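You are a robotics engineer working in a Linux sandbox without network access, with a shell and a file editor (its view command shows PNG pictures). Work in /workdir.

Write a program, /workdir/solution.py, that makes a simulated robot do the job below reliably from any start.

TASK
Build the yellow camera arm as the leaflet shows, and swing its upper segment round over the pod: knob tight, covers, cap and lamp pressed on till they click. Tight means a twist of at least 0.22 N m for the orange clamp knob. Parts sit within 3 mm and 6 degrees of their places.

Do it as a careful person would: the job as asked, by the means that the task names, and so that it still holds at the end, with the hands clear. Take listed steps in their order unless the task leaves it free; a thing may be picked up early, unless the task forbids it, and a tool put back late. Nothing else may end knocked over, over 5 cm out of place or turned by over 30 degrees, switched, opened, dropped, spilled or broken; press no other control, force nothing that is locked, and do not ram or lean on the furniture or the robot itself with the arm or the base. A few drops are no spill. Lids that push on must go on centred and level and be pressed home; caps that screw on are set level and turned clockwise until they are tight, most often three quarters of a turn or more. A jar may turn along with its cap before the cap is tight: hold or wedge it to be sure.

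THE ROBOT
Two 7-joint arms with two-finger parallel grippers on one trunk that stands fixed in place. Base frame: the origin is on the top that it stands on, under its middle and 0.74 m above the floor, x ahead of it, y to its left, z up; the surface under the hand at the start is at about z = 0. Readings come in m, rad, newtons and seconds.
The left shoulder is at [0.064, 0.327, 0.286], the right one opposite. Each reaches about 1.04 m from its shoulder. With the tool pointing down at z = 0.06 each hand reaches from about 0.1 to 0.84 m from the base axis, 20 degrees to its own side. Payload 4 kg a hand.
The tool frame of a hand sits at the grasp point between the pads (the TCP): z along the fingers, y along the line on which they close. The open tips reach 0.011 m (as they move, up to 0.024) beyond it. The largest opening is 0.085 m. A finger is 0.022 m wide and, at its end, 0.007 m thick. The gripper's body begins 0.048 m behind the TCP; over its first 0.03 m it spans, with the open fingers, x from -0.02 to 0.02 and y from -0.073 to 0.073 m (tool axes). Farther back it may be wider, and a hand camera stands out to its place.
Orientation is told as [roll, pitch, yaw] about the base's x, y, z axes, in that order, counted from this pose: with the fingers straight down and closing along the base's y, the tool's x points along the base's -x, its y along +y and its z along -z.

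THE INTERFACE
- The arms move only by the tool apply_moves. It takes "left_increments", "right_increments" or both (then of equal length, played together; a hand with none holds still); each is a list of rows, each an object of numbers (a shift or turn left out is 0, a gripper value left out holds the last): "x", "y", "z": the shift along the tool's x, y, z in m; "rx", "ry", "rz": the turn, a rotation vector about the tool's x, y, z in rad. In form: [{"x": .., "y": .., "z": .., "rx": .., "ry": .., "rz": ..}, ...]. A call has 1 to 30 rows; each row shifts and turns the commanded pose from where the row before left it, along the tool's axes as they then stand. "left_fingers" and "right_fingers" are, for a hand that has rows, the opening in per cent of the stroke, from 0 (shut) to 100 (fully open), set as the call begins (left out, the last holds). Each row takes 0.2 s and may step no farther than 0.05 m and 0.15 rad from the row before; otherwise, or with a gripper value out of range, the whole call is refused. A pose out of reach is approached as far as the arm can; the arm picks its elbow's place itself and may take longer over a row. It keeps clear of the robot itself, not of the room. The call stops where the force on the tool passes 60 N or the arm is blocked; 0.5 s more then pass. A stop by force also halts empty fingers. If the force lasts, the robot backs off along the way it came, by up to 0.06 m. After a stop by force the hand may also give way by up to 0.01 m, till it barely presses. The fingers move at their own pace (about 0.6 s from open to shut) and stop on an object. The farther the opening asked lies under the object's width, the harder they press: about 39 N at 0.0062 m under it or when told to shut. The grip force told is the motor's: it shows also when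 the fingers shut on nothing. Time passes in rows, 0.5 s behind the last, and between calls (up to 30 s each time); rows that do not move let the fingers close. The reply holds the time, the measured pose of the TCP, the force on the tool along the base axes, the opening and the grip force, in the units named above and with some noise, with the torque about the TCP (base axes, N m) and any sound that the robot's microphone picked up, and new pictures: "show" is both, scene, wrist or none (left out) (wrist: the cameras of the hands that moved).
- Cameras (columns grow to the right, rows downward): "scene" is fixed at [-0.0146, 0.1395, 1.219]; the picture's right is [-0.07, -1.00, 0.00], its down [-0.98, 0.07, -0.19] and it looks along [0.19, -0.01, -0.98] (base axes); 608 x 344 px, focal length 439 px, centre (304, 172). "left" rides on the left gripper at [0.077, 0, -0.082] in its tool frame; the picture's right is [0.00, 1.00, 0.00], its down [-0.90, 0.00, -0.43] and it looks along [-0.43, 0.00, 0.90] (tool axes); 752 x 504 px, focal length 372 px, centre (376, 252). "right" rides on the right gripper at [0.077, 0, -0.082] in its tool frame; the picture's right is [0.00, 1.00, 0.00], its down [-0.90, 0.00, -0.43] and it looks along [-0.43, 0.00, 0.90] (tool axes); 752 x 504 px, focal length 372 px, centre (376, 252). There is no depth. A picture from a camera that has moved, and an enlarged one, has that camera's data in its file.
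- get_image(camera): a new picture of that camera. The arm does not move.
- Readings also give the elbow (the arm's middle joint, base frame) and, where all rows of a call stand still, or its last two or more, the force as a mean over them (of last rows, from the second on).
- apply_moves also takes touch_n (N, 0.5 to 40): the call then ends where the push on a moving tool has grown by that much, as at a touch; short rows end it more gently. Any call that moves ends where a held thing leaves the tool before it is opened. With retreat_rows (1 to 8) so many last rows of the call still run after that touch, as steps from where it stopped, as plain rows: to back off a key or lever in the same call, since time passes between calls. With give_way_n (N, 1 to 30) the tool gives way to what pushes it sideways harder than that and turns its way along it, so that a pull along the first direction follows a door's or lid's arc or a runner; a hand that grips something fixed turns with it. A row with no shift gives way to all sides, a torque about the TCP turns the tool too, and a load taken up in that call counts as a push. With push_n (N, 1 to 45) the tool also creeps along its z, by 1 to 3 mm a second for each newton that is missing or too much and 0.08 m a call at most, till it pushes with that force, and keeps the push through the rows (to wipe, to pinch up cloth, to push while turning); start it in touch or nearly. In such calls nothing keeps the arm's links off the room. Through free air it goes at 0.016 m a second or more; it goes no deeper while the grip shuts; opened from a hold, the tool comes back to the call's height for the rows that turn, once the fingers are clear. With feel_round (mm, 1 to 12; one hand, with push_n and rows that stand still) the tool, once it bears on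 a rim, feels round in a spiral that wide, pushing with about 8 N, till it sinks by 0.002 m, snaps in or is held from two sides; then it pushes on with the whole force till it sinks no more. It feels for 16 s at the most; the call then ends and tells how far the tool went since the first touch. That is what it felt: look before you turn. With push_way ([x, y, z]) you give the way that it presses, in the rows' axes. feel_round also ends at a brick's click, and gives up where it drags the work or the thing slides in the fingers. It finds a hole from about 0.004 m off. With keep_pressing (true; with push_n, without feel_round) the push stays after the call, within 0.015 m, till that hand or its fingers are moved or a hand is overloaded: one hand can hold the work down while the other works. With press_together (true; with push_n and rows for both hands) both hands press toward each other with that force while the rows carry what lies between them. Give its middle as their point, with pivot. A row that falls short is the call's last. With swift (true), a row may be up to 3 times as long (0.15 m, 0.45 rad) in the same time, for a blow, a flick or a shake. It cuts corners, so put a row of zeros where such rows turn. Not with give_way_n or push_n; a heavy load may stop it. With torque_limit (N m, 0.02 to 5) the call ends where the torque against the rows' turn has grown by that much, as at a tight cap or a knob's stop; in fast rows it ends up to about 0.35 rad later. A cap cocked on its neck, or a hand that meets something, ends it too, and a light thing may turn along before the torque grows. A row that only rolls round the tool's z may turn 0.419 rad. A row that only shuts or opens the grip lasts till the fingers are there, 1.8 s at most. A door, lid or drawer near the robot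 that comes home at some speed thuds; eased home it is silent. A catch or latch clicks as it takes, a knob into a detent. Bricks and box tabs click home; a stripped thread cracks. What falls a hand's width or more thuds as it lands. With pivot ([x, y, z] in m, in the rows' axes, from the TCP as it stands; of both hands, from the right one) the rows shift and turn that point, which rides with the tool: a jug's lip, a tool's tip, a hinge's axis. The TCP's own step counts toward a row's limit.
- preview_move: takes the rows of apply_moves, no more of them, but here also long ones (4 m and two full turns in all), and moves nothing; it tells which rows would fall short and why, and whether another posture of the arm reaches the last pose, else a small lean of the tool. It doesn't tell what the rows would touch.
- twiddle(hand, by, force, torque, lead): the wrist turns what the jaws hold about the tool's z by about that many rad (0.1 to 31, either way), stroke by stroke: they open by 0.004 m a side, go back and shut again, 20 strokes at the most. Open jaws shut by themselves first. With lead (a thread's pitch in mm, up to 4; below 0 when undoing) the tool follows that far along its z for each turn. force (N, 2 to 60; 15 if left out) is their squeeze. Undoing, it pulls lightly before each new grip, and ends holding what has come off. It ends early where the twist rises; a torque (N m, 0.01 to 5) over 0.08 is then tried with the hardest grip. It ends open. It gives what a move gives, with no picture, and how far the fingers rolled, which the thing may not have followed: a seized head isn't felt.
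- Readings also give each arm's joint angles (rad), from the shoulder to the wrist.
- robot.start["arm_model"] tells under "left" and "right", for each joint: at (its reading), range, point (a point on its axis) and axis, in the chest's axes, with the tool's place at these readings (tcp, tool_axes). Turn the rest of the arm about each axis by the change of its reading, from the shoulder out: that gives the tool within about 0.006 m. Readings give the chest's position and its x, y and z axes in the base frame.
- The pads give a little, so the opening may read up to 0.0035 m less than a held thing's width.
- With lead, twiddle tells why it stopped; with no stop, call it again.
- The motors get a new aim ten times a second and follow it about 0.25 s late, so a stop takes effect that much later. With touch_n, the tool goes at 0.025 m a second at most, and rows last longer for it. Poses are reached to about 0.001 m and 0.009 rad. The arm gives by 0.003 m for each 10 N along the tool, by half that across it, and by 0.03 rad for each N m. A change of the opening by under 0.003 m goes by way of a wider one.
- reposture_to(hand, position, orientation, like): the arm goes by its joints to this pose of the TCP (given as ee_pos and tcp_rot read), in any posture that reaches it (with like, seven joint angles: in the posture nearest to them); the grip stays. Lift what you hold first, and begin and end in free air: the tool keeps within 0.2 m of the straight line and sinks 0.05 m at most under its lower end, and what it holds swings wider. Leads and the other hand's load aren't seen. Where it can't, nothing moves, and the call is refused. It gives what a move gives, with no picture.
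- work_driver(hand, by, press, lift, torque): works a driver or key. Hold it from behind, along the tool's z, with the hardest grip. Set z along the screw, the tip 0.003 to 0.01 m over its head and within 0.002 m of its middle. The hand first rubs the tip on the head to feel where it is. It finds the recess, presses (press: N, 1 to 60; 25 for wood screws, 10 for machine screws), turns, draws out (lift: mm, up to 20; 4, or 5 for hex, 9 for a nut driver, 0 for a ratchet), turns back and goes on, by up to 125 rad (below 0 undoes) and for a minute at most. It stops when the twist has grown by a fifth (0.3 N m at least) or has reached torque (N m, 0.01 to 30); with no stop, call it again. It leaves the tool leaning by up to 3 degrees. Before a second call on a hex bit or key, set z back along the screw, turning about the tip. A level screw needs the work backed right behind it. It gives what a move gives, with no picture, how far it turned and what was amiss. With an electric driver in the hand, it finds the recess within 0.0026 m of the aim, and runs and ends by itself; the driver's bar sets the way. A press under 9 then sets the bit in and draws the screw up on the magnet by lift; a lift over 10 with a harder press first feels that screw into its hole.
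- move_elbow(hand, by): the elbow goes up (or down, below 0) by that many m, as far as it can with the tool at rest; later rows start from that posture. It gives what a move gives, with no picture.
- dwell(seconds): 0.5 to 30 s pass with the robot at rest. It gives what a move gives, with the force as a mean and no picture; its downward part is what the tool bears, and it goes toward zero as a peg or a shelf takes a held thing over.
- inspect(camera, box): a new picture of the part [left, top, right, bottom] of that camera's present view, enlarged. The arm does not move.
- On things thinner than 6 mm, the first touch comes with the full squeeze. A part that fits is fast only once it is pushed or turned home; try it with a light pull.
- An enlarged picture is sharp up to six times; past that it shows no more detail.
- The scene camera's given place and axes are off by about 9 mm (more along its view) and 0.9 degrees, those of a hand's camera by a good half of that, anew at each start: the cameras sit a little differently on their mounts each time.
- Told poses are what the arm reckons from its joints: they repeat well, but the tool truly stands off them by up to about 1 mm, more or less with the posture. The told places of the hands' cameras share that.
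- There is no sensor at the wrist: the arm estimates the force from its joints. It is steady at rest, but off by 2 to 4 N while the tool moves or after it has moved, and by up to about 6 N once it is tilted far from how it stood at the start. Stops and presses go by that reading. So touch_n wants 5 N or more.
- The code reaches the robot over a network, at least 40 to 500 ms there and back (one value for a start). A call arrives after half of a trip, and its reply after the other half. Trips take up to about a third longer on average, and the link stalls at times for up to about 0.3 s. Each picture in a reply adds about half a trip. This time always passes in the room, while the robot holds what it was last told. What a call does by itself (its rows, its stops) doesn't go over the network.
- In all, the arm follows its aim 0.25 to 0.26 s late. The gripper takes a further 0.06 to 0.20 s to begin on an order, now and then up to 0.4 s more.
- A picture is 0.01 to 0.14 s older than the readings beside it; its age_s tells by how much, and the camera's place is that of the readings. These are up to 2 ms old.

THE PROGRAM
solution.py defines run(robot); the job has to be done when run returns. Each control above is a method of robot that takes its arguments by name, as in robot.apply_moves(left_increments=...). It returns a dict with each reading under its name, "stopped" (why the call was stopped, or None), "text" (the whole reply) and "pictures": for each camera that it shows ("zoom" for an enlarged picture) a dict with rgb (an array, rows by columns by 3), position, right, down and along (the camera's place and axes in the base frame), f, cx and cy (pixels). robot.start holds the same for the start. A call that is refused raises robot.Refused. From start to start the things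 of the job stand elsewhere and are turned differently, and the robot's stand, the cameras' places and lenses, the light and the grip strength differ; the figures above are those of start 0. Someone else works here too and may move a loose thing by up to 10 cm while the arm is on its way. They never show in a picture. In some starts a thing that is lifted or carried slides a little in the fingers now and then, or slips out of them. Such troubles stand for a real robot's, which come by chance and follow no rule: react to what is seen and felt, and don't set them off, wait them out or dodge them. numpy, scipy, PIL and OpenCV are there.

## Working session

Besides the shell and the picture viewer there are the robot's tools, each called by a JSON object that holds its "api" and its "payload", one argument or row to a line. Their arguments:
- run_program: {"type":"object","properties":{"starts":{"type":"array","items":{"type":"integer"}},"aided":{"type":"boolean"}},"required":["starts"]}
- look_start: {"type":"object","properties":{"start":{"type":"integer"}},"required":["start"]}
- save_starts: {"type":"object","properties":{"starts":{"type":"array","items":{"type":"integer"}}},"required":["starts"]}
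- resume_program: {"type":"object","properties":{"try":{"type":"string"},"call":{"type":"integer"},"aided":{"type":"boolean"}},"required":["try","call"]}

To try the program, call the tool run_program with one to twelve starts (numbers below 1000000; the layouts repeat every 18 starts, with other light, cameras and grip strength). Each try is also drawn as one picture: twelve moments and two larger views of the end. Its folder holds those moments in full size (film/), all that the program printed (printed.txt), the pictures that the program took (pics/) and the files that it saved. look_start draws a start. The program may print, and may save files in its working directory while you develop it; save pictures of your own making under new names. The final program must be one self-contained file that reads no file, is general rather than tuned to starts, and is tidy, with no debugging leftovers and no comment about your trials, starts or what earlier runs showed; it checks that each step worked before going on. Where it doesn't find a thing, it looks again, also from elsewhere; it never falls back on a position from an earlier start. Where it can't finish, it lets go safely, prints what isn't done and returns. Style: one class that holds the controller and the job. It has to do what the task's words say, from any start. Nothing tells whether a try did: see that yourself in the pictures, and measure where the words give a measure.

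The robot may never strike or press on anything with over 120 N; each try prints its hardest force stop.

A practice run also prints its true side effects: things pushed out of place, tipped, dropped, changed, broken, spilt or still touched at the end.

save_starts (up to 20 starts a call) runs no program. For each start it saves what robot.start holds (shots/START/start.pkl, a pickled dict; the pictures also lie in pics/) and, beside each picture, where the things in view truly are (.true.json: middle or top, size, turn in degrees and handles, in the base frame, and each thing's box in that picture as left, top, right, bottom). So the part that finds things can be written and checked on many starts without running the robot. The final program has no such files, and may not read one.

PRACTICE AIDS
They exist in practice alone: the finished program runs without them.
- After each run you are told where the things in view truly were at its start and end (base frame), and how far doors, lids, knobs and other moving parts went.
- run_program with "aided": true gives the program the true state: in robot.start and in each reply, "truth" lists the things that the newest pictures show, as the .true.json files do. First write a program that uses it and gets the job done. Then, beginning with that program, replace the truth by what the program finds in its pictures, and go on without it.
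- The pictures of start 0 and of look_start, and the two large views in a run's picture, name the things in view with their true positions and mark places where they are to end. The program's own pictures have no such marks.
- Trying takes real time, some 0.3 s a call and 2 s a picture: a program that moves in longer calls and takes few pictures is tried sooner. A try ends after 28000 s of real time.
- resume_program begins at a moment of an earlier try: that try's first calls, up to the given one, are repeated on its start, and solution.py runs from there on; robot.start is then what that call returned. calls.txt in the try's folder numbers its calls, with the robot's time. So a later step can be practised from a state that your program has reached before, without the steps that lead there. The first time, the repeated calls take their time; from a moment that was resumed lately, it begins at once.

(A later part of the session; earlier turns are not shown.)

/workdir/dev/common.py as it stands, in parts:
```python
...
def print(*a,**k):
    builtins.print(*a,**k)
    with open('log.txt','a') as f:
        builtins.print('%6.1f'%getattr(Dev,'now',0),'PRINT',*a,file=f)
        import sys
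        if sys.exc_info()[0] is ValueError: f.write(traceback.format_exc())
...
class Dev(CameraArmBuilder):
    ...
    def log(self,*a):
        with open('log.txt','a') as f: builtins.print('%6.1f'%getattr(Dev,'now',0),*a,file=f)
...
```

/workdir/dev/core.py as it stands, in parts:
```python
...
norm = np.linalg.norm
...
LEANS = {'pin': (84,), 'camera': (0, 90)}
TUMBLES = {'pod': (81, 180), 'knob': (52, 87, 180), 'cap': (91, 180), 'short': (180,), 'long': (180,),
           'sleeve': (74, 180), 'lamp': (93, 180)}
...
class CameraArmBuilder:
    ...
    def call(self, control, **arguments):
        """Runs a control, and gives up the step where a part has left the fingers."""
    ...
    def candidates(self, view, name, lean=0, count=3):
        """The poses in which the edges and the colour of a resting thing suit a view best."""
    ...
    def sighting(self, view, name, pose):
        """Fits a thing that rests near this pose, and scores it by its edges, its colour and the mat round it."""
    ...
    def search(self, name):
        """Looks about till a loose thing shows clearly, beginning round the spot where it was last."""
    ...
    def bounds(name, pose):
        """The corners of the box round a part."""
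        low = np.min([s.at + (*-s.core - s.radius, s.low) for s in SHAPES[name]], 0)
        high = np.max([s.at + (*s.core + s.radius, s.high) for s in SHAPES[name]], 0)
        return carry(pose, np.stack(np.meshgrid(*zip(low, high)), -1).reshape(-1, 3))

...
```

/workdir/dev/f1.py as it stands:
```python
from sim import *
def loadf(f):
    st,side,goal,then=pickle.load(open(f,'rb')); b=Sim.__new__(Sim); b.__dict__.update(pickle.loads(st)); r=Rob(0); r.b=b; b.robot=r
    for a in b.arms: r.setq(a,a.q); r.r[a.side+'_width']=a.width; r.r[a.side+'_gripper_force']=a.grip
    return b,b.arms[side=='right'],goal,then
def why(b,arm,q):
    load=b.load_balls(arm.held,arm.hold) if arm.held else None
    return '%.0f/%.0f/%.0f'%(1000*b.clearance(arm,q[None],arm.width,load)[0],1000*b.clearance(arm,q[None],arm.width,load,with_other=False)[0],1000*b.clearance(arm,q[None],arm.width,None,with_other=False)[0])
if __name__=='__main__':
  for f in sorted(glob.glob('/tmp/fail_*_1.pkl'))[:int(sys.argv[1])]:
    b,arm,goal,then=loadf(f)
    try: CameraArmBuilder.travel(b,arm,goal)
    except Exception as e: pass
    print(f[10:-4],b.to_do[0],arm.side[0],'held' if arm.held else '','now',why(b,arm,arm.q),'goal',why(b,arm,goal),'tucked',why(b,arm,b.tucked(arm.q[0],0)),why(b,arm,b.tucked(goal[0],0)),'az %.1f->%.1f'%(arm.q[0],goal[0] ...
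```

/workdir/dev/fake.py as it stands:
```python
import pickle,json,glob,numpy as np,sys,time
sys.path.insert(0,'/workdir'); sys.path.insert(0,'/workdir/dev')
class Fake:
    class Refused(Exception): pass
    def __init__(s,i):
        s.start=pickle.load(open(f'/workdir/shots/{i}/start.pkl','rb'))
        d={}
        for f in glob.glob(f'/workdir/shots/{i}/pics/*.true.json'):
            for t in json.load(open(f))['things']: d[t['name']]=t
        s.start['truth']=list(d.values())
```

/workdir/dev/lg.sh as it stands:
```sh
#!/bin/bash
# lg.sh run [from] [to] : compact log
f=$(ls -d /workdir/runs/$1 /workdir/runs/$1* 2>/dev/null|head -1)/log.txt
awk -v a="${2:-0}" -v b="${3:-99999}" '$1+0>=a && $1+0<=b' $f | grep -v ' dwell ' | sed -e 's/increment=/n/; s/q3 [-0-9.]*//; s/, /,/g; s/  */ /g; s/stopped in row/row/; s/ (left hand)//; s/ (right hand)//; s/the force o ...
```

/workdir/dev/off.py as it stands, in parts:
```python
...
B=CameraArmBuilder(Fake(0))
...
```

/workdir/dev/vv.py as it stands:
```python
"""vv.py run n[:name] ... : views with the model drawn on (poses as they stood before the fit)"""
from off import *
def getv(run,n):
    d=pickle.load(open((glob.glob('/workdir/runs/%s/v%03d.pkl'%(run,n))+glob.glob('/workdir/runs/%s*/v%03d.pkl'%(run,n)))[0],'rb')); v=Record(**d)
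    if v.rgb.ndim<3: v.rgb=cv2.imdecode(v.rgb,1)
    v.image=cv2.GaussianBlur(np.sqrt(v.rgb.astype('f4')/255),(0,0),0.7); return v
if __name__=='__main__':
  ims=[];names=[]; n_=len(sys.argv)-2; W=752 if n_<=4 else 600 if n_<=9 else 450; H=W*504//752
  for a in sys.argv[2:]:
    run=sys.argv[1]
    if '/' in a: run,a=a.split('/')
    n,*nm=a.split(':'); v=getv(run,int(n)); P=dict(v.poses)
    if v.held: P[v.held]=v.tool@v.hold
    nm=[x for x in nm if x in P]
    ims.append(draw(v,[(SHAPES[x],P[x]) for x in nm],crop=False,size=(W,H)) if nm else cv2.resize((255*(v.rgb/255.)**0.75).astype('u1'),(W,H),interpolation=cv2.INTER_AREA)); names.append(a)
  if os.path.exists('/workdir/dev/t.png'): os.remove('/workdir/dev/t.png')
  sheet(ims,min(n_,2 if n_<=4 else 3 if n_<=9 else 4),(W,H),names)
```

View /workdir/dev/t.png

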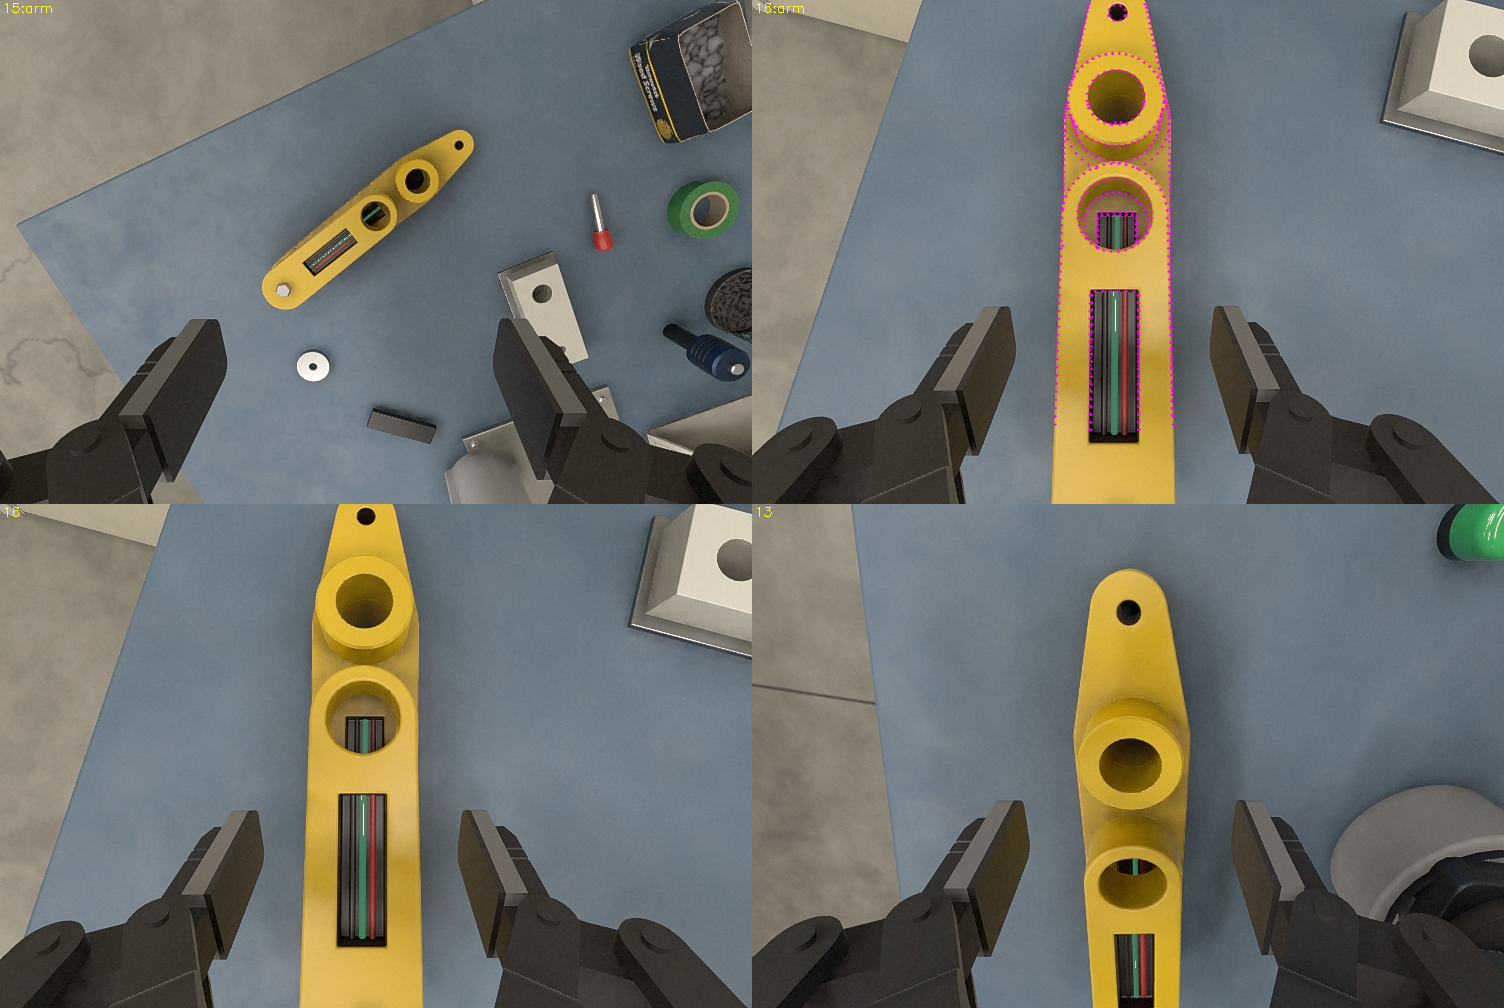

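```bash
cd /workdir/runs; python3 - <<'E'
import glob,re
for f in sorted(glob.glob('0*/log.txt')):
    L=open(f).read().split('\n'); out=[]
    for i,l in enumerate(L):
        m=re.search(r"PLAN arm (\w+).*\('(\w+)', ([\d.]+), ([\d.]+)\)",l)
        if m:
            for k in L[i+1:i+25]:
                if 'fingers=0.0' in k:
                    out.append('%s t%s z%s %s'%(m[1][0],m[4],re.search(r', ([-\d.]+)\] w',k)[1],re.search(r' w([\d.]+)',k)[1])); break
    if out: print(f[:-8],' | '.join(out[:4]))
E
cd ..; W=150 dev/lg.sh 023_start54 60 330 | grep -v "fit pod.*sup 0.[012]" | cut -c1-150
```

```text
018_start12 T t0.0 z27.7 48.8
018_start15 T t0.0 z27.7 49.0
018_start2 T t0.0 z27.5 48.8
018_start3 T t15.0 z28.9 49.3
018_start4 T t0.0 z27.0 48.8
018_start7 T t0.0 z26.4 49.3
018_start9 T t0.0 z27.1 48.7
021_start11 F t0.0 z26.3 49.2 | T t0.0 z26.8 48.8
023_start19 T t0.0 z27.8 48.8 | T t0.0 z27.5 48.8
023_start21 T t15.0 z29.0 48.8 | T t0.0 z27.5 49.1
023_start23 F t0.0 z27.4 50.8 | T t30.0 z29.1 58.8 | T t30.0 z28.9 58.8 | T t30.0 z28.7 59.2
023_start24 T t0.0 z26.6 49.2
023_start26 T t0.0 z27.6 49.2
023_start28 T t15.0 z28.8 49.3
023_start29 F t0.0 z26.7 49.1 | T t0.0 z27.0 49.1
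023_start31 T t0.0 z26.5 48.8
023_start32 F t15.0 z28.3 49.2 | F t15.0 z28.3 49.2 | T t0.0 z27.5 49.2
023_start34 T t15.0 z28.2 49.2
023_start35 T t15.0 z29.2 49.3
023_start54 T t15.0 z29.2 49.1
 60.5 VIEW 5 right zoom 1.0
 60.5 SEEN wash96 cap93 pod90 long90 came87 lamp87 shor87 hold86 ring86 pin84@84 arm79 knob79 slee65
 60.5 ===== pod #22
 60.5 PLAN pod True [0.0,0.0] lean 0 ('right',0.2,0.0)
 64.1 #23 apply r n1 fingers=75.29 p [440.1,-406.0,311.1] w64.4 g0 F [0.5,-0.9,2.6] 
 66.2 #24 apply r n6 p [411.0,-450.1,120.3] w64.4 g0 F [-1.9,-1.2,1.1] 
 67.5 VIEW 6 right zoom 2.5
 67.5 fit pod [0.5,1.3,0.0,0.0,0.0,0.0] sup 0.74 n 327 err [-0.3,-0.1,0.5] tilt 0
 69.1 #27 apply r n2 p [411.7,-449.1,65.6] w64.4 g0 F [-1.1,0.5,1.5] 
 70.8 #28 apply r n4 touch_n=8.0 p [411.8,-449.7,46.5] w64.4 g0 F [-1.0,-1.2,1.5] 
 72.0 #29 apply r n1 fingers=54.71 p [411.9,-449.7,46.3] w50.0 g9 F [-2.2,0.8,2.7] 
 73.5 #30 apply r n4 p [412.1,-449.3,106.7] w50.0 g9 F [-1.6,-0.3,2.0] 
 74.8 #31 apply r n2 p [412.1,-449.8,166.3] w50.0 g9 F [-1.1,0.2,0.6] 
 78.0 #32 apply r n11 p [365.2,-64.3,159.4] w50.0 g9 F [-1.5,-0.6,0.4] 
 79.5 #33 apply r n2 p [367.1,-65.1,101.1] w50.0 g9 F [0.1,-0.2,2.3] 
 80.8 VIEW 7 right zoom 1.3
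 80.8 fit pod [-0.7,-0.1,0.2,-0.1,0.1,0.0] sup 0.82 n 574 err [0.4,0.1,0.4] tilt 0
 80.8 fit rig [0.6,0.1,-0.0,0.0,0.0,-0.2] sup 0.79 n 402 
 83.0 LOSE pod
 84.2 #37 apply r n1 fingers=70.59 p [347.6,-58.4,72.5] w60.5 g0 F [-1.1,0.2,1.1] 
 84.2 #37 apply r n4 p [347.6,-58.4,72.5] w60.5 g0 F [-1.1,0.2,1.1] 
 84.2 PRINT Trouble: the pod slipped out of the fingers.
 84.2 ===== pod #37
 87.4 #38 apply r n12 p [341.9,-135.6,311.4] w60.5 g0 F [-1.2,-2.2,1.9] 
 88.8 #39 apply r n1 fingers=100.0 p [342.2,-135.1,311.0] w85.1 g0 F [-0.2,-0.6,2.8] 
 90.1 VIEW 8 right zoom 1.0
 90.1 SEEN wash96 cap93 shor92 long90 came87 lamp87 hold86 ring86 pin84@84 arm79 knob79 slee71 pod40@180
 95.4 #42 apply r n5 p [259.9,0.1,310.7] w85.1 g0 F [-1.2,0.0,2.7] 
 96.7 VIEW 9 right zoom 1.0
 96.7 SEEN wash96 cap93 shor92 long90 came87 lamp87 hold86 ring86 pin84@84 arm79 knob79 slee71 pod40@180
 102.8 #45 apply r n10 p [264.2,-321.8,309.2] w85.1 g0 F [-1.8,-0.5,0.6] 
 104.1 VIEW 10 right zoom 1.0
 104.1 SEEN wash96 shor94 cap93 long90 came87 lamp87 hold86 ring86 pin84@84 arm79 knob79 slee71 pod40@180
 110.0 #48 apply r n7 p [453.1,-404.2,310.6] w85.1 g0 F [-1.0,-0.5,2.6] 
 111.3 VIEW 11 right zoom 1.0
 111.3 SEEN wash96 shor94 cap93 long90 came87 lamp87 hold86 ring86 pin84@84 arm79 knob79 slee71 pod40@180
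 117.7 #51 repos r p [256.6,-668.1,280.9] w85.1 g0 F [-1.5,-1.8,3.3] 
 120.6 #52 repos r p [-67.3,-706.0,267.4] w85.1 g0 F [-0.2,-0.5,2.3] 
 124.2 #53 apply l n14 p [161.9,485.5,311.5] w85.1 g0 F [-0.3,2.0,-1.5] 
 125.5 VIEW 12 left zoom 1.0
 125.5 SEEN wash96 shor94 cap93 long91 came87 lamp87 hold86 ring86 pin84@84 arm79 knob79 slee71 pod40@180
 131.6 #56 repos l p [411.8,504.1,310.5] w85.1 g0 F [-1.2,2.0,0.0] 
 132.9 VIEW 13 left zoom 1.0
 132.9 SEEN wash96 shor94 cap93 long91 came87 lamp87 hold86 ring86 pin84@84 arm79 knob79 slee71 pod40@180
 139.6 #59 apply l n15 p [351.2,-4.9,159.7] w85.1 g0 F [1.1,2.3,-1.4] 
 140.9 VIEW 14 left zoom 2.8
 140.9 PLAN pod True [0.0,0.0] lean 180 None
 140.9 PLAN pod False [0.0,0.0] lean 180 ('left',17.0,40.0)
 143.8 #62 apply l n1 fingers=75.29 p [351.4,-4.7,159.7] w64.4 g0 F [0.7,3.2,-1.0] 
 145.1 #63 apply l n2 p [352.1,-5.0,220.5] w64.4 g0 F [0.6,2.0,0.4] 
 148.5 #64 apply l n13 p [308.8,-98.4,88.8] w64.4 g0 F [-1.7,0.7,1.3] 
 149.8 VIEW 15 left zoom 2.6
 149.8 LOSE pod
 149.8 PRINT Trouble: the pod is not where it was seen.
 149.8 ===== pod #66
 153.3 #67 apply l n11 p [346.8,-60.6,319.8] w64.4 g0 F [-0.2,3.2,0.3] 
 154.5 #68 apply l n1 fingers=100.0 p [346.8,-60.7,320.2] w85.1 g0 F [0.1,2.7,-0.6] 
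 155.8 VIEW 16 left zoom 1.0
 155.8 SEEN wash96 shor94 cap93 long91 came87 lamp87 hold86 ring86 pin84@84 arm79 knob79 slee71 pod34@180
 160.3 #71 apply l n5 p [230.9,69.9,319.0] w85.1 g0 F [-0.6,1.4,0.5] 
 161.6 VIEW 17 left zoom 1.0
 161.6 SEEN wash96 shor94 cap93 came92 long91 ring88 lamp87 hold86 pin84@84 arm79 knob79 slee75 pod34@180
 167.3 #74 apply l n7 p [215.8,-204.4,309.9] w85.1 g0 F [0.6,2.1,-0.9] 
 168.6 VIEW 18 left zoom 1.0
 168.6 SEEN wash96 shor94 cap93 came92 long91 ring88 lamp87 hold86 pin84@84 arm79 knob79 slee75 pod34@180
 174.5 #77 repos l p [513.4,78.9,293.1] w85.1 g0 F [-0.6,2.0,-0.3] 
 177.3 #78 repos l p [517.5,464.8,280.6] w85.1 g0 F [-0.3,1.4,-0.3] 
 180.3 #79 repos l p [262.5,715.5,272.5] w85.1 g0 F [-0.3,0.6,0.5] 
 183.2 #80 repos l p [-67.1,704.8,267.1] w85.1 g0 F [1.8,2.6,0.1] 
 186.1 #81 repos r p [250.4,-661.3,281.4] w85.1 g0 F [-2.2,-0.1,1.5] 
 188.8 #82 repos r p [434.6,-404.7,310.6] w85.1 g0 F [-1.5,-0.4,2.2] 
 190.1 VIEW 19 right zoom 1.0
 190.1 SEEN wash96 shor94 cap93 came92 long91 ring88 lamp87 hold86 pin84@84 arm79 knob79 slee75 pod34@180
 195.3 #85 repos r p [249.8,-661.7,280.8] w85.1 g0 F [-1.4,0.9,1.0] 
 198.0 #86 repos r p [-67.1,-705.4,267.1] w85.1 g0 F [-1.4,-0.2,1.8] 
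 202.2 #87 repos l p [203.0,421.2,319.8] w85.1 g0 F [-1.1,0.8,0.8] 
 203.5 VIEW 20 left zoom 1.0
 203.5 SEEN wash96 shor94 cap93 came92 long91 ring88 lamp87 hold86 pin84@84 arm79 knob79 slee75 pod34@180
 207.8 #90 apply l n5 p [375.6,436.0,310.3] w85.1 g0 F [-1.6,1.5,1.3] 
 209.1 VIEW 21 left zoom 1.0
 209.1 SEEN wash96 shor94 cap93 came92 long91 ring88 hold88 pin87@84 lamp87 arm79 knob79 slee75 pod34@180
 215.6 #93 apply l n14 p [355.4,-5.9,162.1] w85.1 g0 F [-0.2,1.2,0.2] 
 216.9 VIEW 22 left zoom 2.9
 216.9 PLAN pod True [0.0,0.0] lean 180 None
 216.9 PLAN pod False [0.0,0.0] lean 180 ('left',17.1,40.0)
 220.0 #96 apply l n1 fingers=75.29 p [355.5,-5.9,161.9] w64.4 g0 F [0.5,1.3,0.0] 
 225.4 #97 apply l n23 p [361.2,-7.6,88.5] w64.4 g0 F [2.3,2.5,-1.1] 
 226.7 VIEW 23 left zoom 2.7
 226.7 LOSE pod
 226.7 PRINT Trouble: the pod is not where it was seen.
 226.7 ===== pod #99
 232.6 #100 apply l n19 p [297.4,-3.1,309.7] w64.4 g0 F [-1.4,1.6,-0.1] 
 233.8 #101 apply l n1 fingers=100.0 p [297.1,-3.1,309.8] w85.1 g0 F [-0.3,1.3,-0.4] 
 235.1 VIEW 24 left zoom 1.0
 235.1 SEEN wash96 shor94 cap93 came92 long91 ring88 hold88 pin87@84 lamp87 arm79 knob79 slee75 pod37@180
 241.1 #104 apply l n5 p [191.9,135.5,312.7] w85.1 g0 F [0.7,1.7,1.1] 
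 242.4 VIEW 25 left zoom 1.0
 242.4 SEEN wash96 shor94 cap94 came92 long91 ring88 hold88 pin87@84 lamp87 slee81 arm79 knob79 pod37@180
 249.0 #107 apply l n9 p [211.4,-203.2,312.0] w85.1 g0 F [1.5,2.9,0.5] 
 250.3 VIEW 26 left zoom 1.0
 250.3 SEEN wash96 shor94 cap94 came92 long91 ring88 hold88 pin87@84 lamp87 slee81 arm79 knob79 pod37@180
 256.9 #110 repos l p [509.0,78.6,294.3] w85.1 g0 F [-0.9,2.3,1.9] 
 259.8 #111 repos l p [515.9,462.6,281.7] w85.1 g0 F [-0.8,1.8,0.6] 
 262.7 #112 repos l p [263.7,714.0,273.0] w85.1 g0 F [1.5,1.0,-0.2] 
 265.7 #113 repos l p [-67.1,704.1,266.9] w85.1 g0 F [-0.2,1.7,-0.4] 
 268.5 #114 repos r p [244.0,-644.4,283.7] w85.1 g0 F [-3.1,-0.3,3.5] 
 271.3 #115 repos r p [405.1,-391.9,310.7] w85.1 g0 F [-0.7,-1.6,1.8] 
 272.6 VIEW 27 right zoom 1.0
 272.6 SEEN wash96 shor94 cap94 came92 long91 ring88 hold88 pin87@84 lamp87 slee81 arm79 knob79 pod37@180
 278.4 #118 repos r p [243.3,-645.7,283.9] w85.1 g0 F [-1.7,-1.1,2.0] 
 281.1 #119 repos r p [-66.9,-705.5,267.7] w85.1 g0 F [-0.8,0.6,1.3] 
 284.6 #120 repos l p [203.4,419.9,319.5] w85.1 g0 F [-1.8,1.9,0.2] 
 285.9 VIEW 28 left zoom 1.0
 285.9 SEEN wash96 shor94 cap94 came92 long91 ring88 hold88 pin87@84 lamp87 slee81 arm79 knob79 pod37@180
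 290.6 #123 apply l n5 p [377.3,452.6,311.2] w85.1 g0 F [-1.5,3.9,1.4] 
 291.9 VIEW 29 left zoom 1.0
 291.9 SEEN wash96 shor94 cap94 came92 long91 hold89 ring88 pin87@84 lamp87 slee81 arm79 knob79 pod37@180
 298.3 #126 repos l p [351.3,-0.3,161.2] w85.1 g0 F [0.6,1.9,-0.4] 
 299.6 VIEW 30 left zoom 2.8
 299.6 fit pod [2.0,1.4,-0.3,0.0,0.0,0.0] sup 0.60 n 100 err [95.7,55.2,9.0] tilt 80
 299.6 PLAN pod True [0.0,0.0] lean 180 None
 299.6 PLAN pod False [0.0,0.0] lean 180 ('right',17.0,40.0)
 302.6 #129 apply r n1 fingers=75.29 p [-66.7,-705.5,267.7] w64.4 g0 F [-0.1,-0.5,2.8] 
 303.8 #130 apply l n2 p [350.7,-0.9,221.5] w85.1 g0 F [1.1,1.5,-0.4] 
 308.0 #131 repos l p [425.6,521.4,237.3] w85.1 g0 F [0.1,1.0,-0.1] 
 312.2 #132 repos l p [-66.5,704.5,267.7] w85.1 g0 F [-0.3,1.2,-0.7] 
 317.3 #133 repos r p [406.8,-523.1,199.0] w64.4 g0 F [0.0,-0.6,1.8] 
 322.2 #134 repos r p [319.1,-8.9,148.5] w64.4 g0 F [-2.1,0.4,1.2] 
 323.4 #135 apply r n2 p [319.6,-10.3,87.7] w64.4 g0 F [-2.2,2.5,0.2] 
 324.7 VIEW 31 right zoom 2.5
 324.7 LOSE pod
 324.7 PRINT Trouble: the pod is not where it was seen.
 324.7 ===== pod #137
 328.1 #138 apply r n10 p [347.2,-54.7,320.0] w64.4 g0 F [-0.1,0.1,0.3] 
 329.3 #139 apply r n1 fingers=100.0 p [347.2,-54.9,320.1] w85.1 g0 F [-0.4,-0.5,0.8] 
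```

```bash
cd /workdir; W=150 dev/lg.sh 023_start54 329 420 | grep -v "fit pod.*sup 0.[012]" | grep -v " #" | cut -c1-150; W=150 dev/lg.sh 023_start54 880 1130 | grep -v "fit short.*sup 0.[012]" | awk '/===== short/{p=1} p' | head -90| cut -c1-150; cd dev;  python3 vv.py 023_start54 8 9 16 32
```

```text
 330.6 VIEW 32 right zoom 1.0
 330.6 SEEN wash96 shor94 cap94 came92 long91 hold89 ring88 pin87@84 lamp87 slee81 arm79 knob79 pod31@180
 336.4 VIEW 33 right zoom 1.0
 336.4 SEEN wash96 shor94 cap94 came92 long91 hold89 ring88 pin87@84 lamp87 slee81 arm79 knob79 pod32@180
 343.1 VIEW 34 right zoom 1.0
 343.1 SEEN wash96 shor94 cap94 came92 long91 hold89 ring88 pin87@84 lamp87 slee81 arm79 knob79 pod32@180
 349.6 VIEW 35 right zoom 1.0
 349.6 SEEN wash96 shor94 cap94 came92 long91 hold89 ring88 pin87@84 lamp87 slee81 arm79 knob79 pod32@180
 363.6 VIEW 36 left zoom 1.0
 363.6 SEEN wash96 shor94 cap94 came92 long91 hold89 ring88 pin87@84 lamp87 slee81 arm79 knob79 pod32@180
 371.1 VIEW 37 left zoom 1.0
 371.1 SEEN wash96 shor94 cap94 came92 long91 hold89 ring88 pin87@84 lamp87 slee81 arm79 knob79 pod32@180
 381.2 VIEW 38 left zoom 2.4
 381.2 fit pod [3.4,-5.8,-1.3,0.0,0.0,6.2] sup 0.86 n 287 err [-0.3,-0.6,-0.5] tilt 80
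 381.2 fit pod [1.1,-5.6,-1.3,0.0,0.0,-17.8] sup 0.72 n 287 err [-0.1,-1.7,-0.4] tilt 80
 381.2 fit pod [-7.5,-3.1,0.0,0.0,0.0,6.9] sup 0.33 n 394 err [-0.6,0.6,0.9] tilt 80
 381.2 fit pod [0.2,-0.0,-0.1,0.0,-0.7,-0.1] sup 0.89 n 284 err [-0.5,-0.6,-0.6] tilt 80
 381.2 PLAN pod True [0.0,0.0] lean 80 None
 381.2 PLAN pod False [-20.0,0.0] lean 80 ('left',1.4,30.0)
 391.6 VIEW 39 left zoom 2.7
 391.6 fit pod [-0.9,0.2,-1.4,0.0,-0.1,-0.1] sup 0.85 n 329 err [0.5,-0.6,-0.4] tilt 80
 399.5 VIEW 40 left zoom 2.2
 399.5 fit pod [-0.9,0.9,-0.4,-0.0,2.6,-0.0] sup 0.38 n 372 err [-1.2,-4.5,0.4] tilt 81
 399.5 fit pod [-2.1,-1.4,4.2,0.0,7.0,0.0] sup 0.38 n 410 err [1.3,-7.5,-4.0] tilt 81
 399.5 fit pod [0.1,-0.0,-0.5,-0.0,0.2,-0.0] sup 0.37 n 412 err [0.9,-7.4,-3.7] tilt 81
 402.9 REFUSED reposture_to it found no way there; nothing moved left [1.44,0.39,-0.11,1.84,0.72,0.89,1.4] [0.86,0.59,0.0,1.98,0.92,-0.36,-0.63] [0.39
 999.9 ===== short #404
 999.9 PLAN short True [0.0,0.0] lean 0 ('right',0.2,0.0)
1001.6 #405 apply r n1 fingers=47.06 p [450.0,-20.6,206.5] w40.9 g0 F [-2.7,-1.7,1.6] 
1003.0 #406 apply r n2 p [450.1,-20.2,266.0] w40.9 g0 F [-0.5,-0.1,1.8] 
1006.3 #407 apply r n12 p [204.7,36.4,104.9] w40.9 g0 F [-0.6,-0.5,2.9] 
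1007.6 VIEW 70 right zoom 2.9
1007.6 fit short [-0.3,-0.9,0.0,0.0,0.0,-0.4] sup 0.83 n 211 err [-0.4,-0.2,-0.5] tilt 0
1009.3 #410 apply r n2 p [204.0,36.2,50.3] w40.9 g0 F [-1.7,0.2,-0.2] 
1010.9 #411 apply r n4 touch_n=8.0 p [205.2,35.8,31.3] w40.9 g0 F [-2.2,0.0,1.6] 
1012.1 #412 apply r n1 fingers=0.0 p [205.1,35.6,31.0] w25.9 g34 F [-2.4,-0.5,1.3] 
1013.9 #413 apply r n4 p [204.8,35.1,91.6] w25.9 g34 F [-1.4,0.0,0.6] 
1015.5 #414 apply r n4 p [204.7,35.0,212.0] w25.9 g34 F [-0.8,1.2,1.8] 
1020.3 #415 apply r n20 p [380.5,-39.6,211.5] w25.9 g34 F [-0.6,0.4,0.7] 
1021.6 VIEW 71 right zoom 1.6
1021.6 fit short [-0.4,-0.0,0.0,0.0,0.1,-0.0] sup 0.79 n 159 err [-0.3,0.5,0.1] tilt 0
1021.6 fit upper [0.4,0.5,1.0,0.0,0.0,-0.0] sup 0.85 n 249 
1023.8 LOSE short
1025.2 #419 apply r n1 fingers=42.35 p [398.4,-29.5,199.9] w36.0 g0 F [-1.1,-0.4,1.3] 
1025.2 #419 apply r n4 p [398.4,-29.5,199.9] w36.0 g0 F [-1.1,-0.4,1.3] 
1025.2 PRINT Trouble: the short slipped out of the fingers.
1025.2 ===== short #419
1028.8 #420 apply r n14 p [445.4,-176.0,280.6] w36.0 g0 F [-0.9,-1.8,2.1] 
1030.4 #421 apply r n1 fingers=100.0 p [445.6,-176.2,280.2] w85.1 g0 F [-1.1,-2.4,2.2] 
1031.7 VIEW 72 right zoom 1.0
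1031.7 SEEN came92 long91 hold89 lamp87 slee81 shor32
1035.7 #424 apply r n7 p [279.2,14.0,312.4] w85.1 g0 F [-1.5,-0.6,1.1] 
1037.0 VIEW 73 right zoom 1.0
1037.0 SEEN came92 long91 hold89 lamp87 slee81 shor40@180
1042.5 #427 apply r n10 p [450.5,-327.0,320.3] w85.1 g0 F [-2.2,-1.9,2.6] 
1043.8 VIEW 74 right zoom 1.0
1043.8 SEEN came92 long91 hold89 lamp87 slee81 shor40@180
1048.6 #430 apply r n7 p [243.4,-342.3,310.3] w85.1 g0 F [-1.9,-1.0,2.2] 
1049.9 VIEW 75 right zoom 1.0
1049.9 SEEN came92 long91 hold89 lamp87 slee81 shor40@180
1056.8 #433 repos r p [-66.9,-705.7,267.5] w85.1 g0 F [-1.5,0.5,1.9] 
1060.0 #434 repos l p [246.0,683.4,291.4] w47.2 g0 F [0.8,0.9,0.1] 
1063.2 #435 repos l p [450.2,441.7,319.9] w47.2 g0 F [-0.6,1.1,1.1] 
1064.6 #436 apply l n1 fingers=100.0 p [450.0,441.9,319.7] w85.1 g0 F [0.1,0.9,0.5] 
1065.9 VIEW 76 left zoom 1.0
1065.9 SEEN came92 long91 hold89 lamp87 slee81 shor40@180
1069.5 #439 apply l n6 p [254.4,367.0,311.0] w85.1 g0 F [0.3,0.4,0.6] 
1070.8 VIEW 77 left zoom 1.0
1070.8 SEEN came92 long91 hold89 lamp87 slee81 shor40@180
1075.0 #442 apply l n8 p [454.0,296.2,147.3] w85.1 g0 F [-0.2,-0.4,1.8] 
1076.3 VIEW 78 left zoom 4.1
1076.3 fit short [4.7,-6.7,0.2,0.0,0.0,0.5] sup 0.66 n 137 err [55.1,357.3,-144.3] tilt 0
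1076.3 fit short [-6.0,2.2,0.1,0.0,0.0,0.5] sup 0.43 n 180 err [53.9,352.8,-145.1] tilt 0
1076.3 PLAN short True [0.0,0.0] lean 0 None
1076.3 PLAN short False [40.0,0.0] lean 0 ('left',1.0,0.0)
1078.7 #445 apply l n1 fingers=78.12 p [453.6,296.5,147.6] w66.1 g0 F [-1.0,1.3,2.2] 
1081.1 #446 apply l n7 p [434.7,328.1,106.6] w66.1 g0 F [0.7,0.5,2.2] 
1082.4 VIEW 79 left zoom 2.9
1082.4 fit short [-5.4,-0.9,0.0,0.0,0.0,0.4] sup 0.55 n 84 err [60.6,358.1,-144.3] tilt 0
1084.1 #449 apply l n2 p [439.4,327.4,50.1] w66.1 g0 F [-0.2,1.2,0.9] 
1085.7 #450 apply l n4 touch_n=8.0 p [440.3,328.4,31.0] w66.1 g0 F [0.3,2.3,0.6] 
1087.5 #451 apply l n1 fingers=0.0 p [440.2,328.2,31.1] w0.0 g27 F [2.1,1.6,0.8] 
1088.9 #452 apply l n1 fingers=78.12 p [440.3,328.1,31.2] w66.4 g0 F [0.8,0.9,0.5] 
1090.5 #453 apply l n4 p [434.7,327.7,106.1] w66.4 g0 F [-0.8,2.0,0.0] 
1090.5 LOSE short
1090.5 PRINT Trouble: the fingers missed the short.
1090.5 ===== short #453
1093.2 #454 repos l p [387.5,299.9,310.9] w66.4 g0 F [-0.5,0.6,1.6] 
1094.6 #455 apply l n1 fingers=100.0 p [387.7,300.0,310.6] w85.1 g0 F [-0.1,0.8,1.5] 
1095.9 VIEW 80 left zoom 1.0
1095.9 SEEN came92 long91 hold89 lamp87 slee81
1098.9 #458 apply l n3 p [387.6,397.9,310.3] w85.1 g0 F [-1.2,2.9,1.3] 
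1100.2 VIEW 81 left zoom 1.0
1100.2 SEEN came92 long91 hold89 lamp87 slee81
1104.0 #461 apply l n6 p [200.1,422.5,320.4] w85.1 g0 F [-1.8,0.0,2.7] 
1105.3 VIEW 82 left zoom 1.0
1105.3 SEEN came92 long91 hold89 lamp87 slee81
1111.5 #464 repos l p [175.8,124.0,310.5] w85.1 g0 F [-0.4,1.9,0.9] 
1112.8 VIEW 83 left zoom 1.0
1112.8 SEEN came92 long91 hold89 lamp87 slee81 shor36
1119.8 #467 repos l p [347.5,447.3,308.1] w85.1 g0 F [-0.8,2.3,-0.5] 
1124.9 #468 repos l p [-67.1,704.5,267.4] w85.1 g0 F [0.3,1.1,0.5] 
1128.3 #469 repos r p [246.3,-653.6,281.7] w85.1 g0 F [-0.5,-1.2,1.3] 
```

View /workdir/dev/t.png

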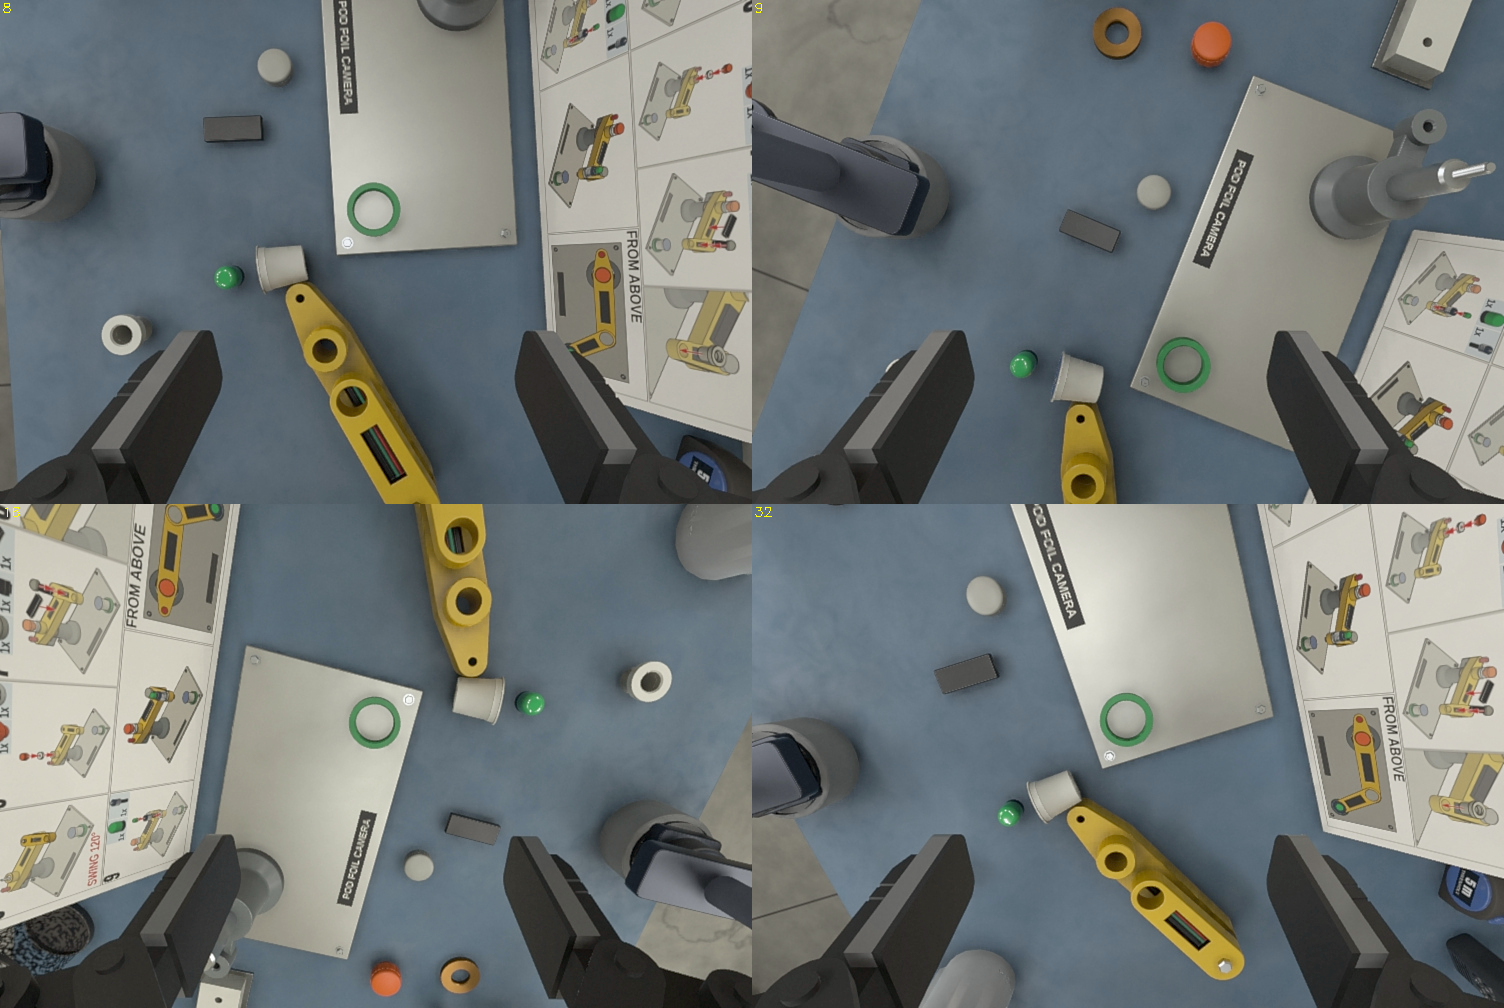

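```bash
cd /workdir/runs; python3 - <<'E'
import glob,re
for f in sorted(glob.glob('0*/log.txt')):
    L=open(f).read().split('\n')
    for i,l in enumerate(L):
        m=re.search(r"the (\w+) slipped",l)
        if m and 'PRINT' in l:
            n=m[1]; call=L[i-1]
            g=[j for j in range(i) if 'fingers=' in L[j] and re.search(r' g([1-9]\d*) ',L[j])]
            g=g[-1] if g else 0
            looked=any('VIEW' in k for k in L[g:i])
            nxt=[k for k in L[i:] if 'PLAN '+n in k][:1]
            p=re.search(r'p (\[.*?\])',call); p0=re.search(r'p (\[.*?\])',L[g])
            print(f[:-8],n,'t+%.0f'%(float(l.split()[0])-float(L[g].split()[0])),'from',p0 and p0[1],'at',p and p[1],call.split()[2:5:2],'AFTERLOOK' if looked else '', nxt and 'plan after %.0fs %s'%(float(nxt[0].split()[0])-float(l.split()[0]),re.search(r'lean \d+|$',nxt[0])[0]))
E
```

```text
015_start15 arm t+2 from [174.0, -124.6, 26.6] at [173.6, -124.3, 86.4] ['apply', 'increment=3']  plan after 5s 
017_start1 pin t+12 from [598.6, 354.5, 28.5] at [326.9, -255.9, 136.2] ['apply', 'increment=19'] AFTERLOOK plan after 15s 
017_start1 pin t+1 from [216.5, -267.9, 27.3] at [215.9, -267.8, 87.1] ['apply', 'increment=3']  plan after 14s 
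018_start15 ring t+3 from [253.3, 349.9, 23.4] at [253.1, 350.2, 83.2] ['apply', 'increment=4']  plan after 4s 
018_start3 ring t+8 from [68.4, 103.7, 23.5] at [358.0, 123.3, 238.4] ['apply', 'increment=12']  plan after 6s 
018_start3 pin t+3 from [260.0, 27.7, 28.3] at [259.6, 27.7, 88.3] ['apply', 'increment=4']  plan after 10s 
018_start3 pin t+9 from [256.5, 13.6, 28.5] at [382.2, 93.8, 200.1] ['repos', 'p']  plan after 10s 
018_start9 short t+5 from [730.4, -346.6, 30.9] at [575.8, -212.8, 183.6] ['repos', 'p']  plan after 4s 
020_start1 cap t+12 from [392.4, -116.0, 22.3] at [378.6, 151.9, 168.0] ['repos', 'p'] AFTERLOOK plan after 5s lean 180
020_start1 sleeve t+3 from [313.8, -316.0, 28.4] at [313.5, -315.5, 88.8] ['apply', 'increment=4']  plan after 12s lean 74
023_start19 arm t+4 from [169.5, -128.3, 27.8] at [169.7, -128.6, 87.7] ['apply', 'increment=3']  plan after 5s lean 0
023_start19 short t+7 from [304.0, -129.6, 30.2] at [377.0, 20.2, 231.1] ['apply', 'increment=15']  plan after 41s lean 180
023_start19 short t+7 from [327.5, -127.4, 30.3] at [379.0, 53.2, 209.7] ['apply', 'increment=6']  plan after 12s lean 0
023_start19 camera t+3 from [228.1, 469.3, 79.6] at [227.8, 469.0, 139.2] ['apply', 'increment=4']  plan after 10s lean 90
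023_start21 arm t+5 from [363.2, -258.6, 29.0] at [363.8, -259.2, 149.1] ['apply', 'increment=2']  plan after 4s lean 0
023_start28 long t+3 from [233.3, 310.8, 31.1] at [233.0, 310.6, 90.9] ['apply', 'increment=4']  plan after 13s lean 0
023_start32 sleeve t+3 from [261.0, -626.2, 47.4] at [261.0, -626.2, 107.4] ['apply', 'increment=4']  plan after 8s lean 74
023_start54 pod t+12 from [411.9, -449.7, 46.3] at [347.6, -58.4, 72.5] ['apply', 'increment=4'] AFTERLOOK plan after 57s lean 180
023_start54 short t+13 from [205.1, 35.6, 31.0] at [398.4, -29.5, 199.9] ['apply', 'increment=4'] AFTERLOOK plan after 51s lean 0
```

```bash
cd /workdir/dev; cat off.py | head -60; cat f2.py | head -40
```

```text
"""offline helpers"""
import os; os.environ['OMP_NUM_THREADS']=os.environ['OPENBLAS_NUM_THREADS']='1'
import sys,pickle,glob,time,os; sys.path.insert(0,'/workdir/dev')
from fake import Fake
from core import *
import core
np.set_printoptions(precision=2,suppress=True,linewidth=170)
B=CameraArmBuilder(Fake(0))
def load(f,err=np.eye(4),width=0.085):
    p=pickle.load(open(f,'rb')) if isinstance(f,str) else f
    T=shift(*p['position']); T[:3,:3]=np.transpose([p['right'],p['down'],p['along']])
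    a=Record(lens_error=err,pose=p.get('tool',T@inv(LENS)@turn('z',0)),width=p.get('width',width))
    if 'tool' not in p: a.pose=T@inv(LENS@turn('z',np.pi/2))
    v=B.view_of(a,p); v.told=T; v.width=a.width; return v
def draw(view,bodies,hiders=(),scale=1,gamma=0.75,crop=True,size=None):
    e=B.visible_edges(view,bodies,hiders,(bodies[0][1][:3,3],9))
    px=B.pixels(view,e[:,:3]); im=(255*(view.rgb/255.)**gamma).astype('u1')
    lo=np.array([0,0]);hi=np.array(im.shape[1::-1])
    if crop and len(px): lo=np.maximum(px.min(0)-12,0).astype(int); hi=np.minimum(px.max(0)+12,hi).astype(int)
    im=im[lo[1]:hi[1],lo[0]:hi[0]]
    if size: scale=min(size[0]/im.shape[1],size[1]/im.shape[0])
    im=cv2.resize(im,None,fx=scale,fy=scale,interpolation=cv2.INTER_CUBIC)
    for u,v in (px-lo+0.5)*scale-0.5: cv2.circle(im,(int(u*16),int(v*16)),12,(255,0,255),-1,cv2.LINE_AA,4)
    return im
def sheet(ims,cols,size,names=None,out='/workdir/dev/t.png'):
    W=np.zeros((size[1]*((len(ims)+cols-1)//cols),size[0]*cols,3),'u1')
    for i,m in enumerate(ims):
        m=m[:size[1],:size[0]].copy()
        if names: cv2.putText(m,names[i],(2,12),0,0.45,(255,255,0))
        W[i//cols*size[1]:,i%cols*size[0]:][:m.shape[0],:m.shape[1]]=m
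    cv2.imwrite(out,W[...,::-1])
def ortho(view,O,ex,ez,xr,zr,res,step,gamma=0.7):
    xs=np.arange(xr[0],xr[1],res); zs=np.arange(zr[1],zr[0],-res)
    P=np.asarray(O)+MM*(xs[None,:,None]*np.asarray(ex)+zs[:,None,None]*np.asarray(ez))
    im=cv2.remap(view.rgb,B.pixels(view,P).astype('f4'),None,cv2.INTER_CUBIC)
    im=(255*(im/255.)**gamma).astype(np.uint8); ov=im.copy()
    for x in np.arange(np.ceil(xr[0]/step)*step,xr[1],step):
        u=int(round((x-xr[0])/res)); cv2.line(ov,(u,0),(u,im.shape[0]),(255,0,0),1); cv2.putText(im,'%d'%round(x),(u+1,10),0,0.35,(255,255,0))
    for z in np.arange(np.ceil(zr[0]/step)*step,zr[1],step):
        v=int(round((zr[1]-z)/res)); cv2.line(ov,(0,v),(im.shape[1],v),(255,0,0),1); cv2.putText(im,'%d'%round(z),(0,v-1),0,0.35,(255,255,0))
    return cv2.addWeighted(im,0.75,ov,0.25,0)
from f1 import *
def top(b,name=None,size=500):
    im=np.full((size,int(size*1.6),3),230,'u1'); sc=size/0.9
    P=lambda p:(np.stack([im.shape[1]/2-p[...,1]*sc,size*0.75-p[...,0]*sc],-1)).astype(np.int32)
    c=carry(b.poses['rig'],REAR[b.clutter<=0])
    for u,v in P(c[::7]): cv2.circle(im,(int(u),int(v)),1,(150,150,150),-1)
    for n,p in b.poses.items():
        for s in SHAPES[n]:
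            if s.hollow: continue
            pts=carry(p,b.contours(s,np.array([0,0,9.]),0.004)[:,:3]); cv2.polylines(im,[cv2.convexHull(P(pts))],True,(255,0,0) if n==name else (0,0,160),1)
        cv2.putText(im,n[:4],tuple(map(int,P(p[:3,3]))),0,0.4,(0,0,0))
    for a in b.arms: cv2.circle(im,tuple(map(int,P(a.shoulder))),int(0.058*sc),(0,120,0),2)
    cv2.circle(im,tuple(map(int,P(np.zeros(3)))),int(0.058*sc),(0,120,0),2)
    return im
if __name__=='__main__':
    fs=sorted(glob.glob('/tmp/end_*'))[:6]; ims=[]
    for f in fs:
        b=loadf(f)[0]; n=b.to_do[0]
        if n in b.true and n not in b.poses: b.poses[n]=b.true[n]
        ims.append(top(b,n,400))
    if os.path.exists('t.png'): os.remove('t.png')
    sheet(ims,2,(640,400),[f[9:-4] for f in fs])
```

```bash
cd /workdir/dev; cat > d1.py <<'E'
from vv import *
run=sys.argv[1]; name=sys.argv[2]
for n in map(int,sys.argv[3:]):
    v=getv(run,n); B.poses=dict(v.poses); t=v.truth.get(name); B.last_seen={name:0}
    print(n,t and (t['centre'],t['tilt']))
    for lean in LEANS.get(name,(0,))+TUMBLES.get(name,()):
        t0=time.time()
        for p in B.candidates(v,name,lean,6):
            s=B.sighting(v,name,p)
            print('  ',lean,np.round(B.bounds(name,p).mean(0)*1000),'->',np.round(s.middle*1000),'%.2f'%s.score,'<<<' if t and norm((s.middle-t['centre'])[:2])<0.02 else '')
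E
python3 d1.py 023_start54 pod 8 9 32 | grep -v "^   0 "
```

```text
8 ([0.251, -0.112, 0.021], 80)
   81 [ 369. -122.   22.] -> [ 369. -122.   22.] 0.05 
   81 [ 500. -152.   22.] -> [ 499. -154.   22.] 0.09 
   81 [ 444. -122.   22.] -> [ 443. -122.   22.] 0.06 
   81 [ 391. -122.   22.] -> [ 391. -122.   22.] 0.06 
   81 [ 345. -122.   22.] -> [ 344. -122.   22.] 0.06 
   81 [ 413. -122.   22.] -> [ 413. -122.   22.] 0.05 
   180 [344. -60.  22.] -> [347. -63.  30.] 0.43 
   180 [  68. -177.   22.] -> [  68. -177.   22.] 0.14 
   180 [255. 102.  22.] -> [256. 105.  22.] 0.12 
   180 [ 244. -109.   22.] -> [ 248. -112.   22.] 0.33 <<<
   180 [ 196. -124.   22.] -> [ 195. -129.   22.] 0.00 
   180 [359. -60.  22.] -> [354. -60.  30.] 0.28 
9 ([0.251, -0.112, 0.021], 80)
   81 [ 299. -127.   22.] -> [ 300. -127.   22.] 0.02 
   81 [ 277. -149.   22.] -> [ 277. -148.   22.] 0.01 
   81 [281. 188.  22.] -> [281. 188.  22.] 0.03 
   81 [281. 164.  22.] -> [280. 164.  22.] 0.03 
   81 [281.  25.  22.] -> [281.  25.  22.] 0.03 
   81 [281. 210.  22.] -> [281. 210.  22.] 0.03 
   180 [346. -59.  22.] -> [345. -56.  30.] 0.22 
   180 [ 253. -119.   22.] -> [ 254. -120.   22.] 0.32 <<<
   180 [258.  99.  22.] -> [259. 102.  22.] 0.17 
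   180 [362. -63.  22.] -> [355. -59.  30.] 0.22 
   180 [ 277. -160.   22.] -> [ 277. -162.   22.] 0.00 
   180 [241. 101.  22.] -> [244. 102.  22.] 0.14 
32 ([0.251, -0.112, 0.021], 80)
   81 [ 501. -151.   22.] -> [ 501. -152.   22.] 0.10 
   81 [ 501. -175.   22.] -> [ 501. -175.   22.] 0.10 
   81 [ 306. -127.   22.] -> [ 307. -128.   22.] 0.00 
   81 [ 501. -129.   22.] -> [ 501. -130.   22.] 0.10 
   81 [ 622. -367.   22.] -> [ 620. -368.   22.] 0.00 
   81 [56. 19. 22.] -> [56. 23. 22.] 0.01 
   180 [343. -62.  22.] -> [343. -59.  30.] 0.31 
   180 [ 372. -405.   22.] -> [ 373. -403.   22.] 0.01 
   180 [256. 100.  22.] -> [256. 104.  22.] 0.12 
   180 [ 244. -116.   22.] -> [ 248. -116.   22.] 0.41 <<<
   180 [ 674. -380.   22.] -> [ 675. -381.   22.] 0.03 
   180 [ 690. -395.   22.] -> [ 691. -393.   22.] 0.04 
```

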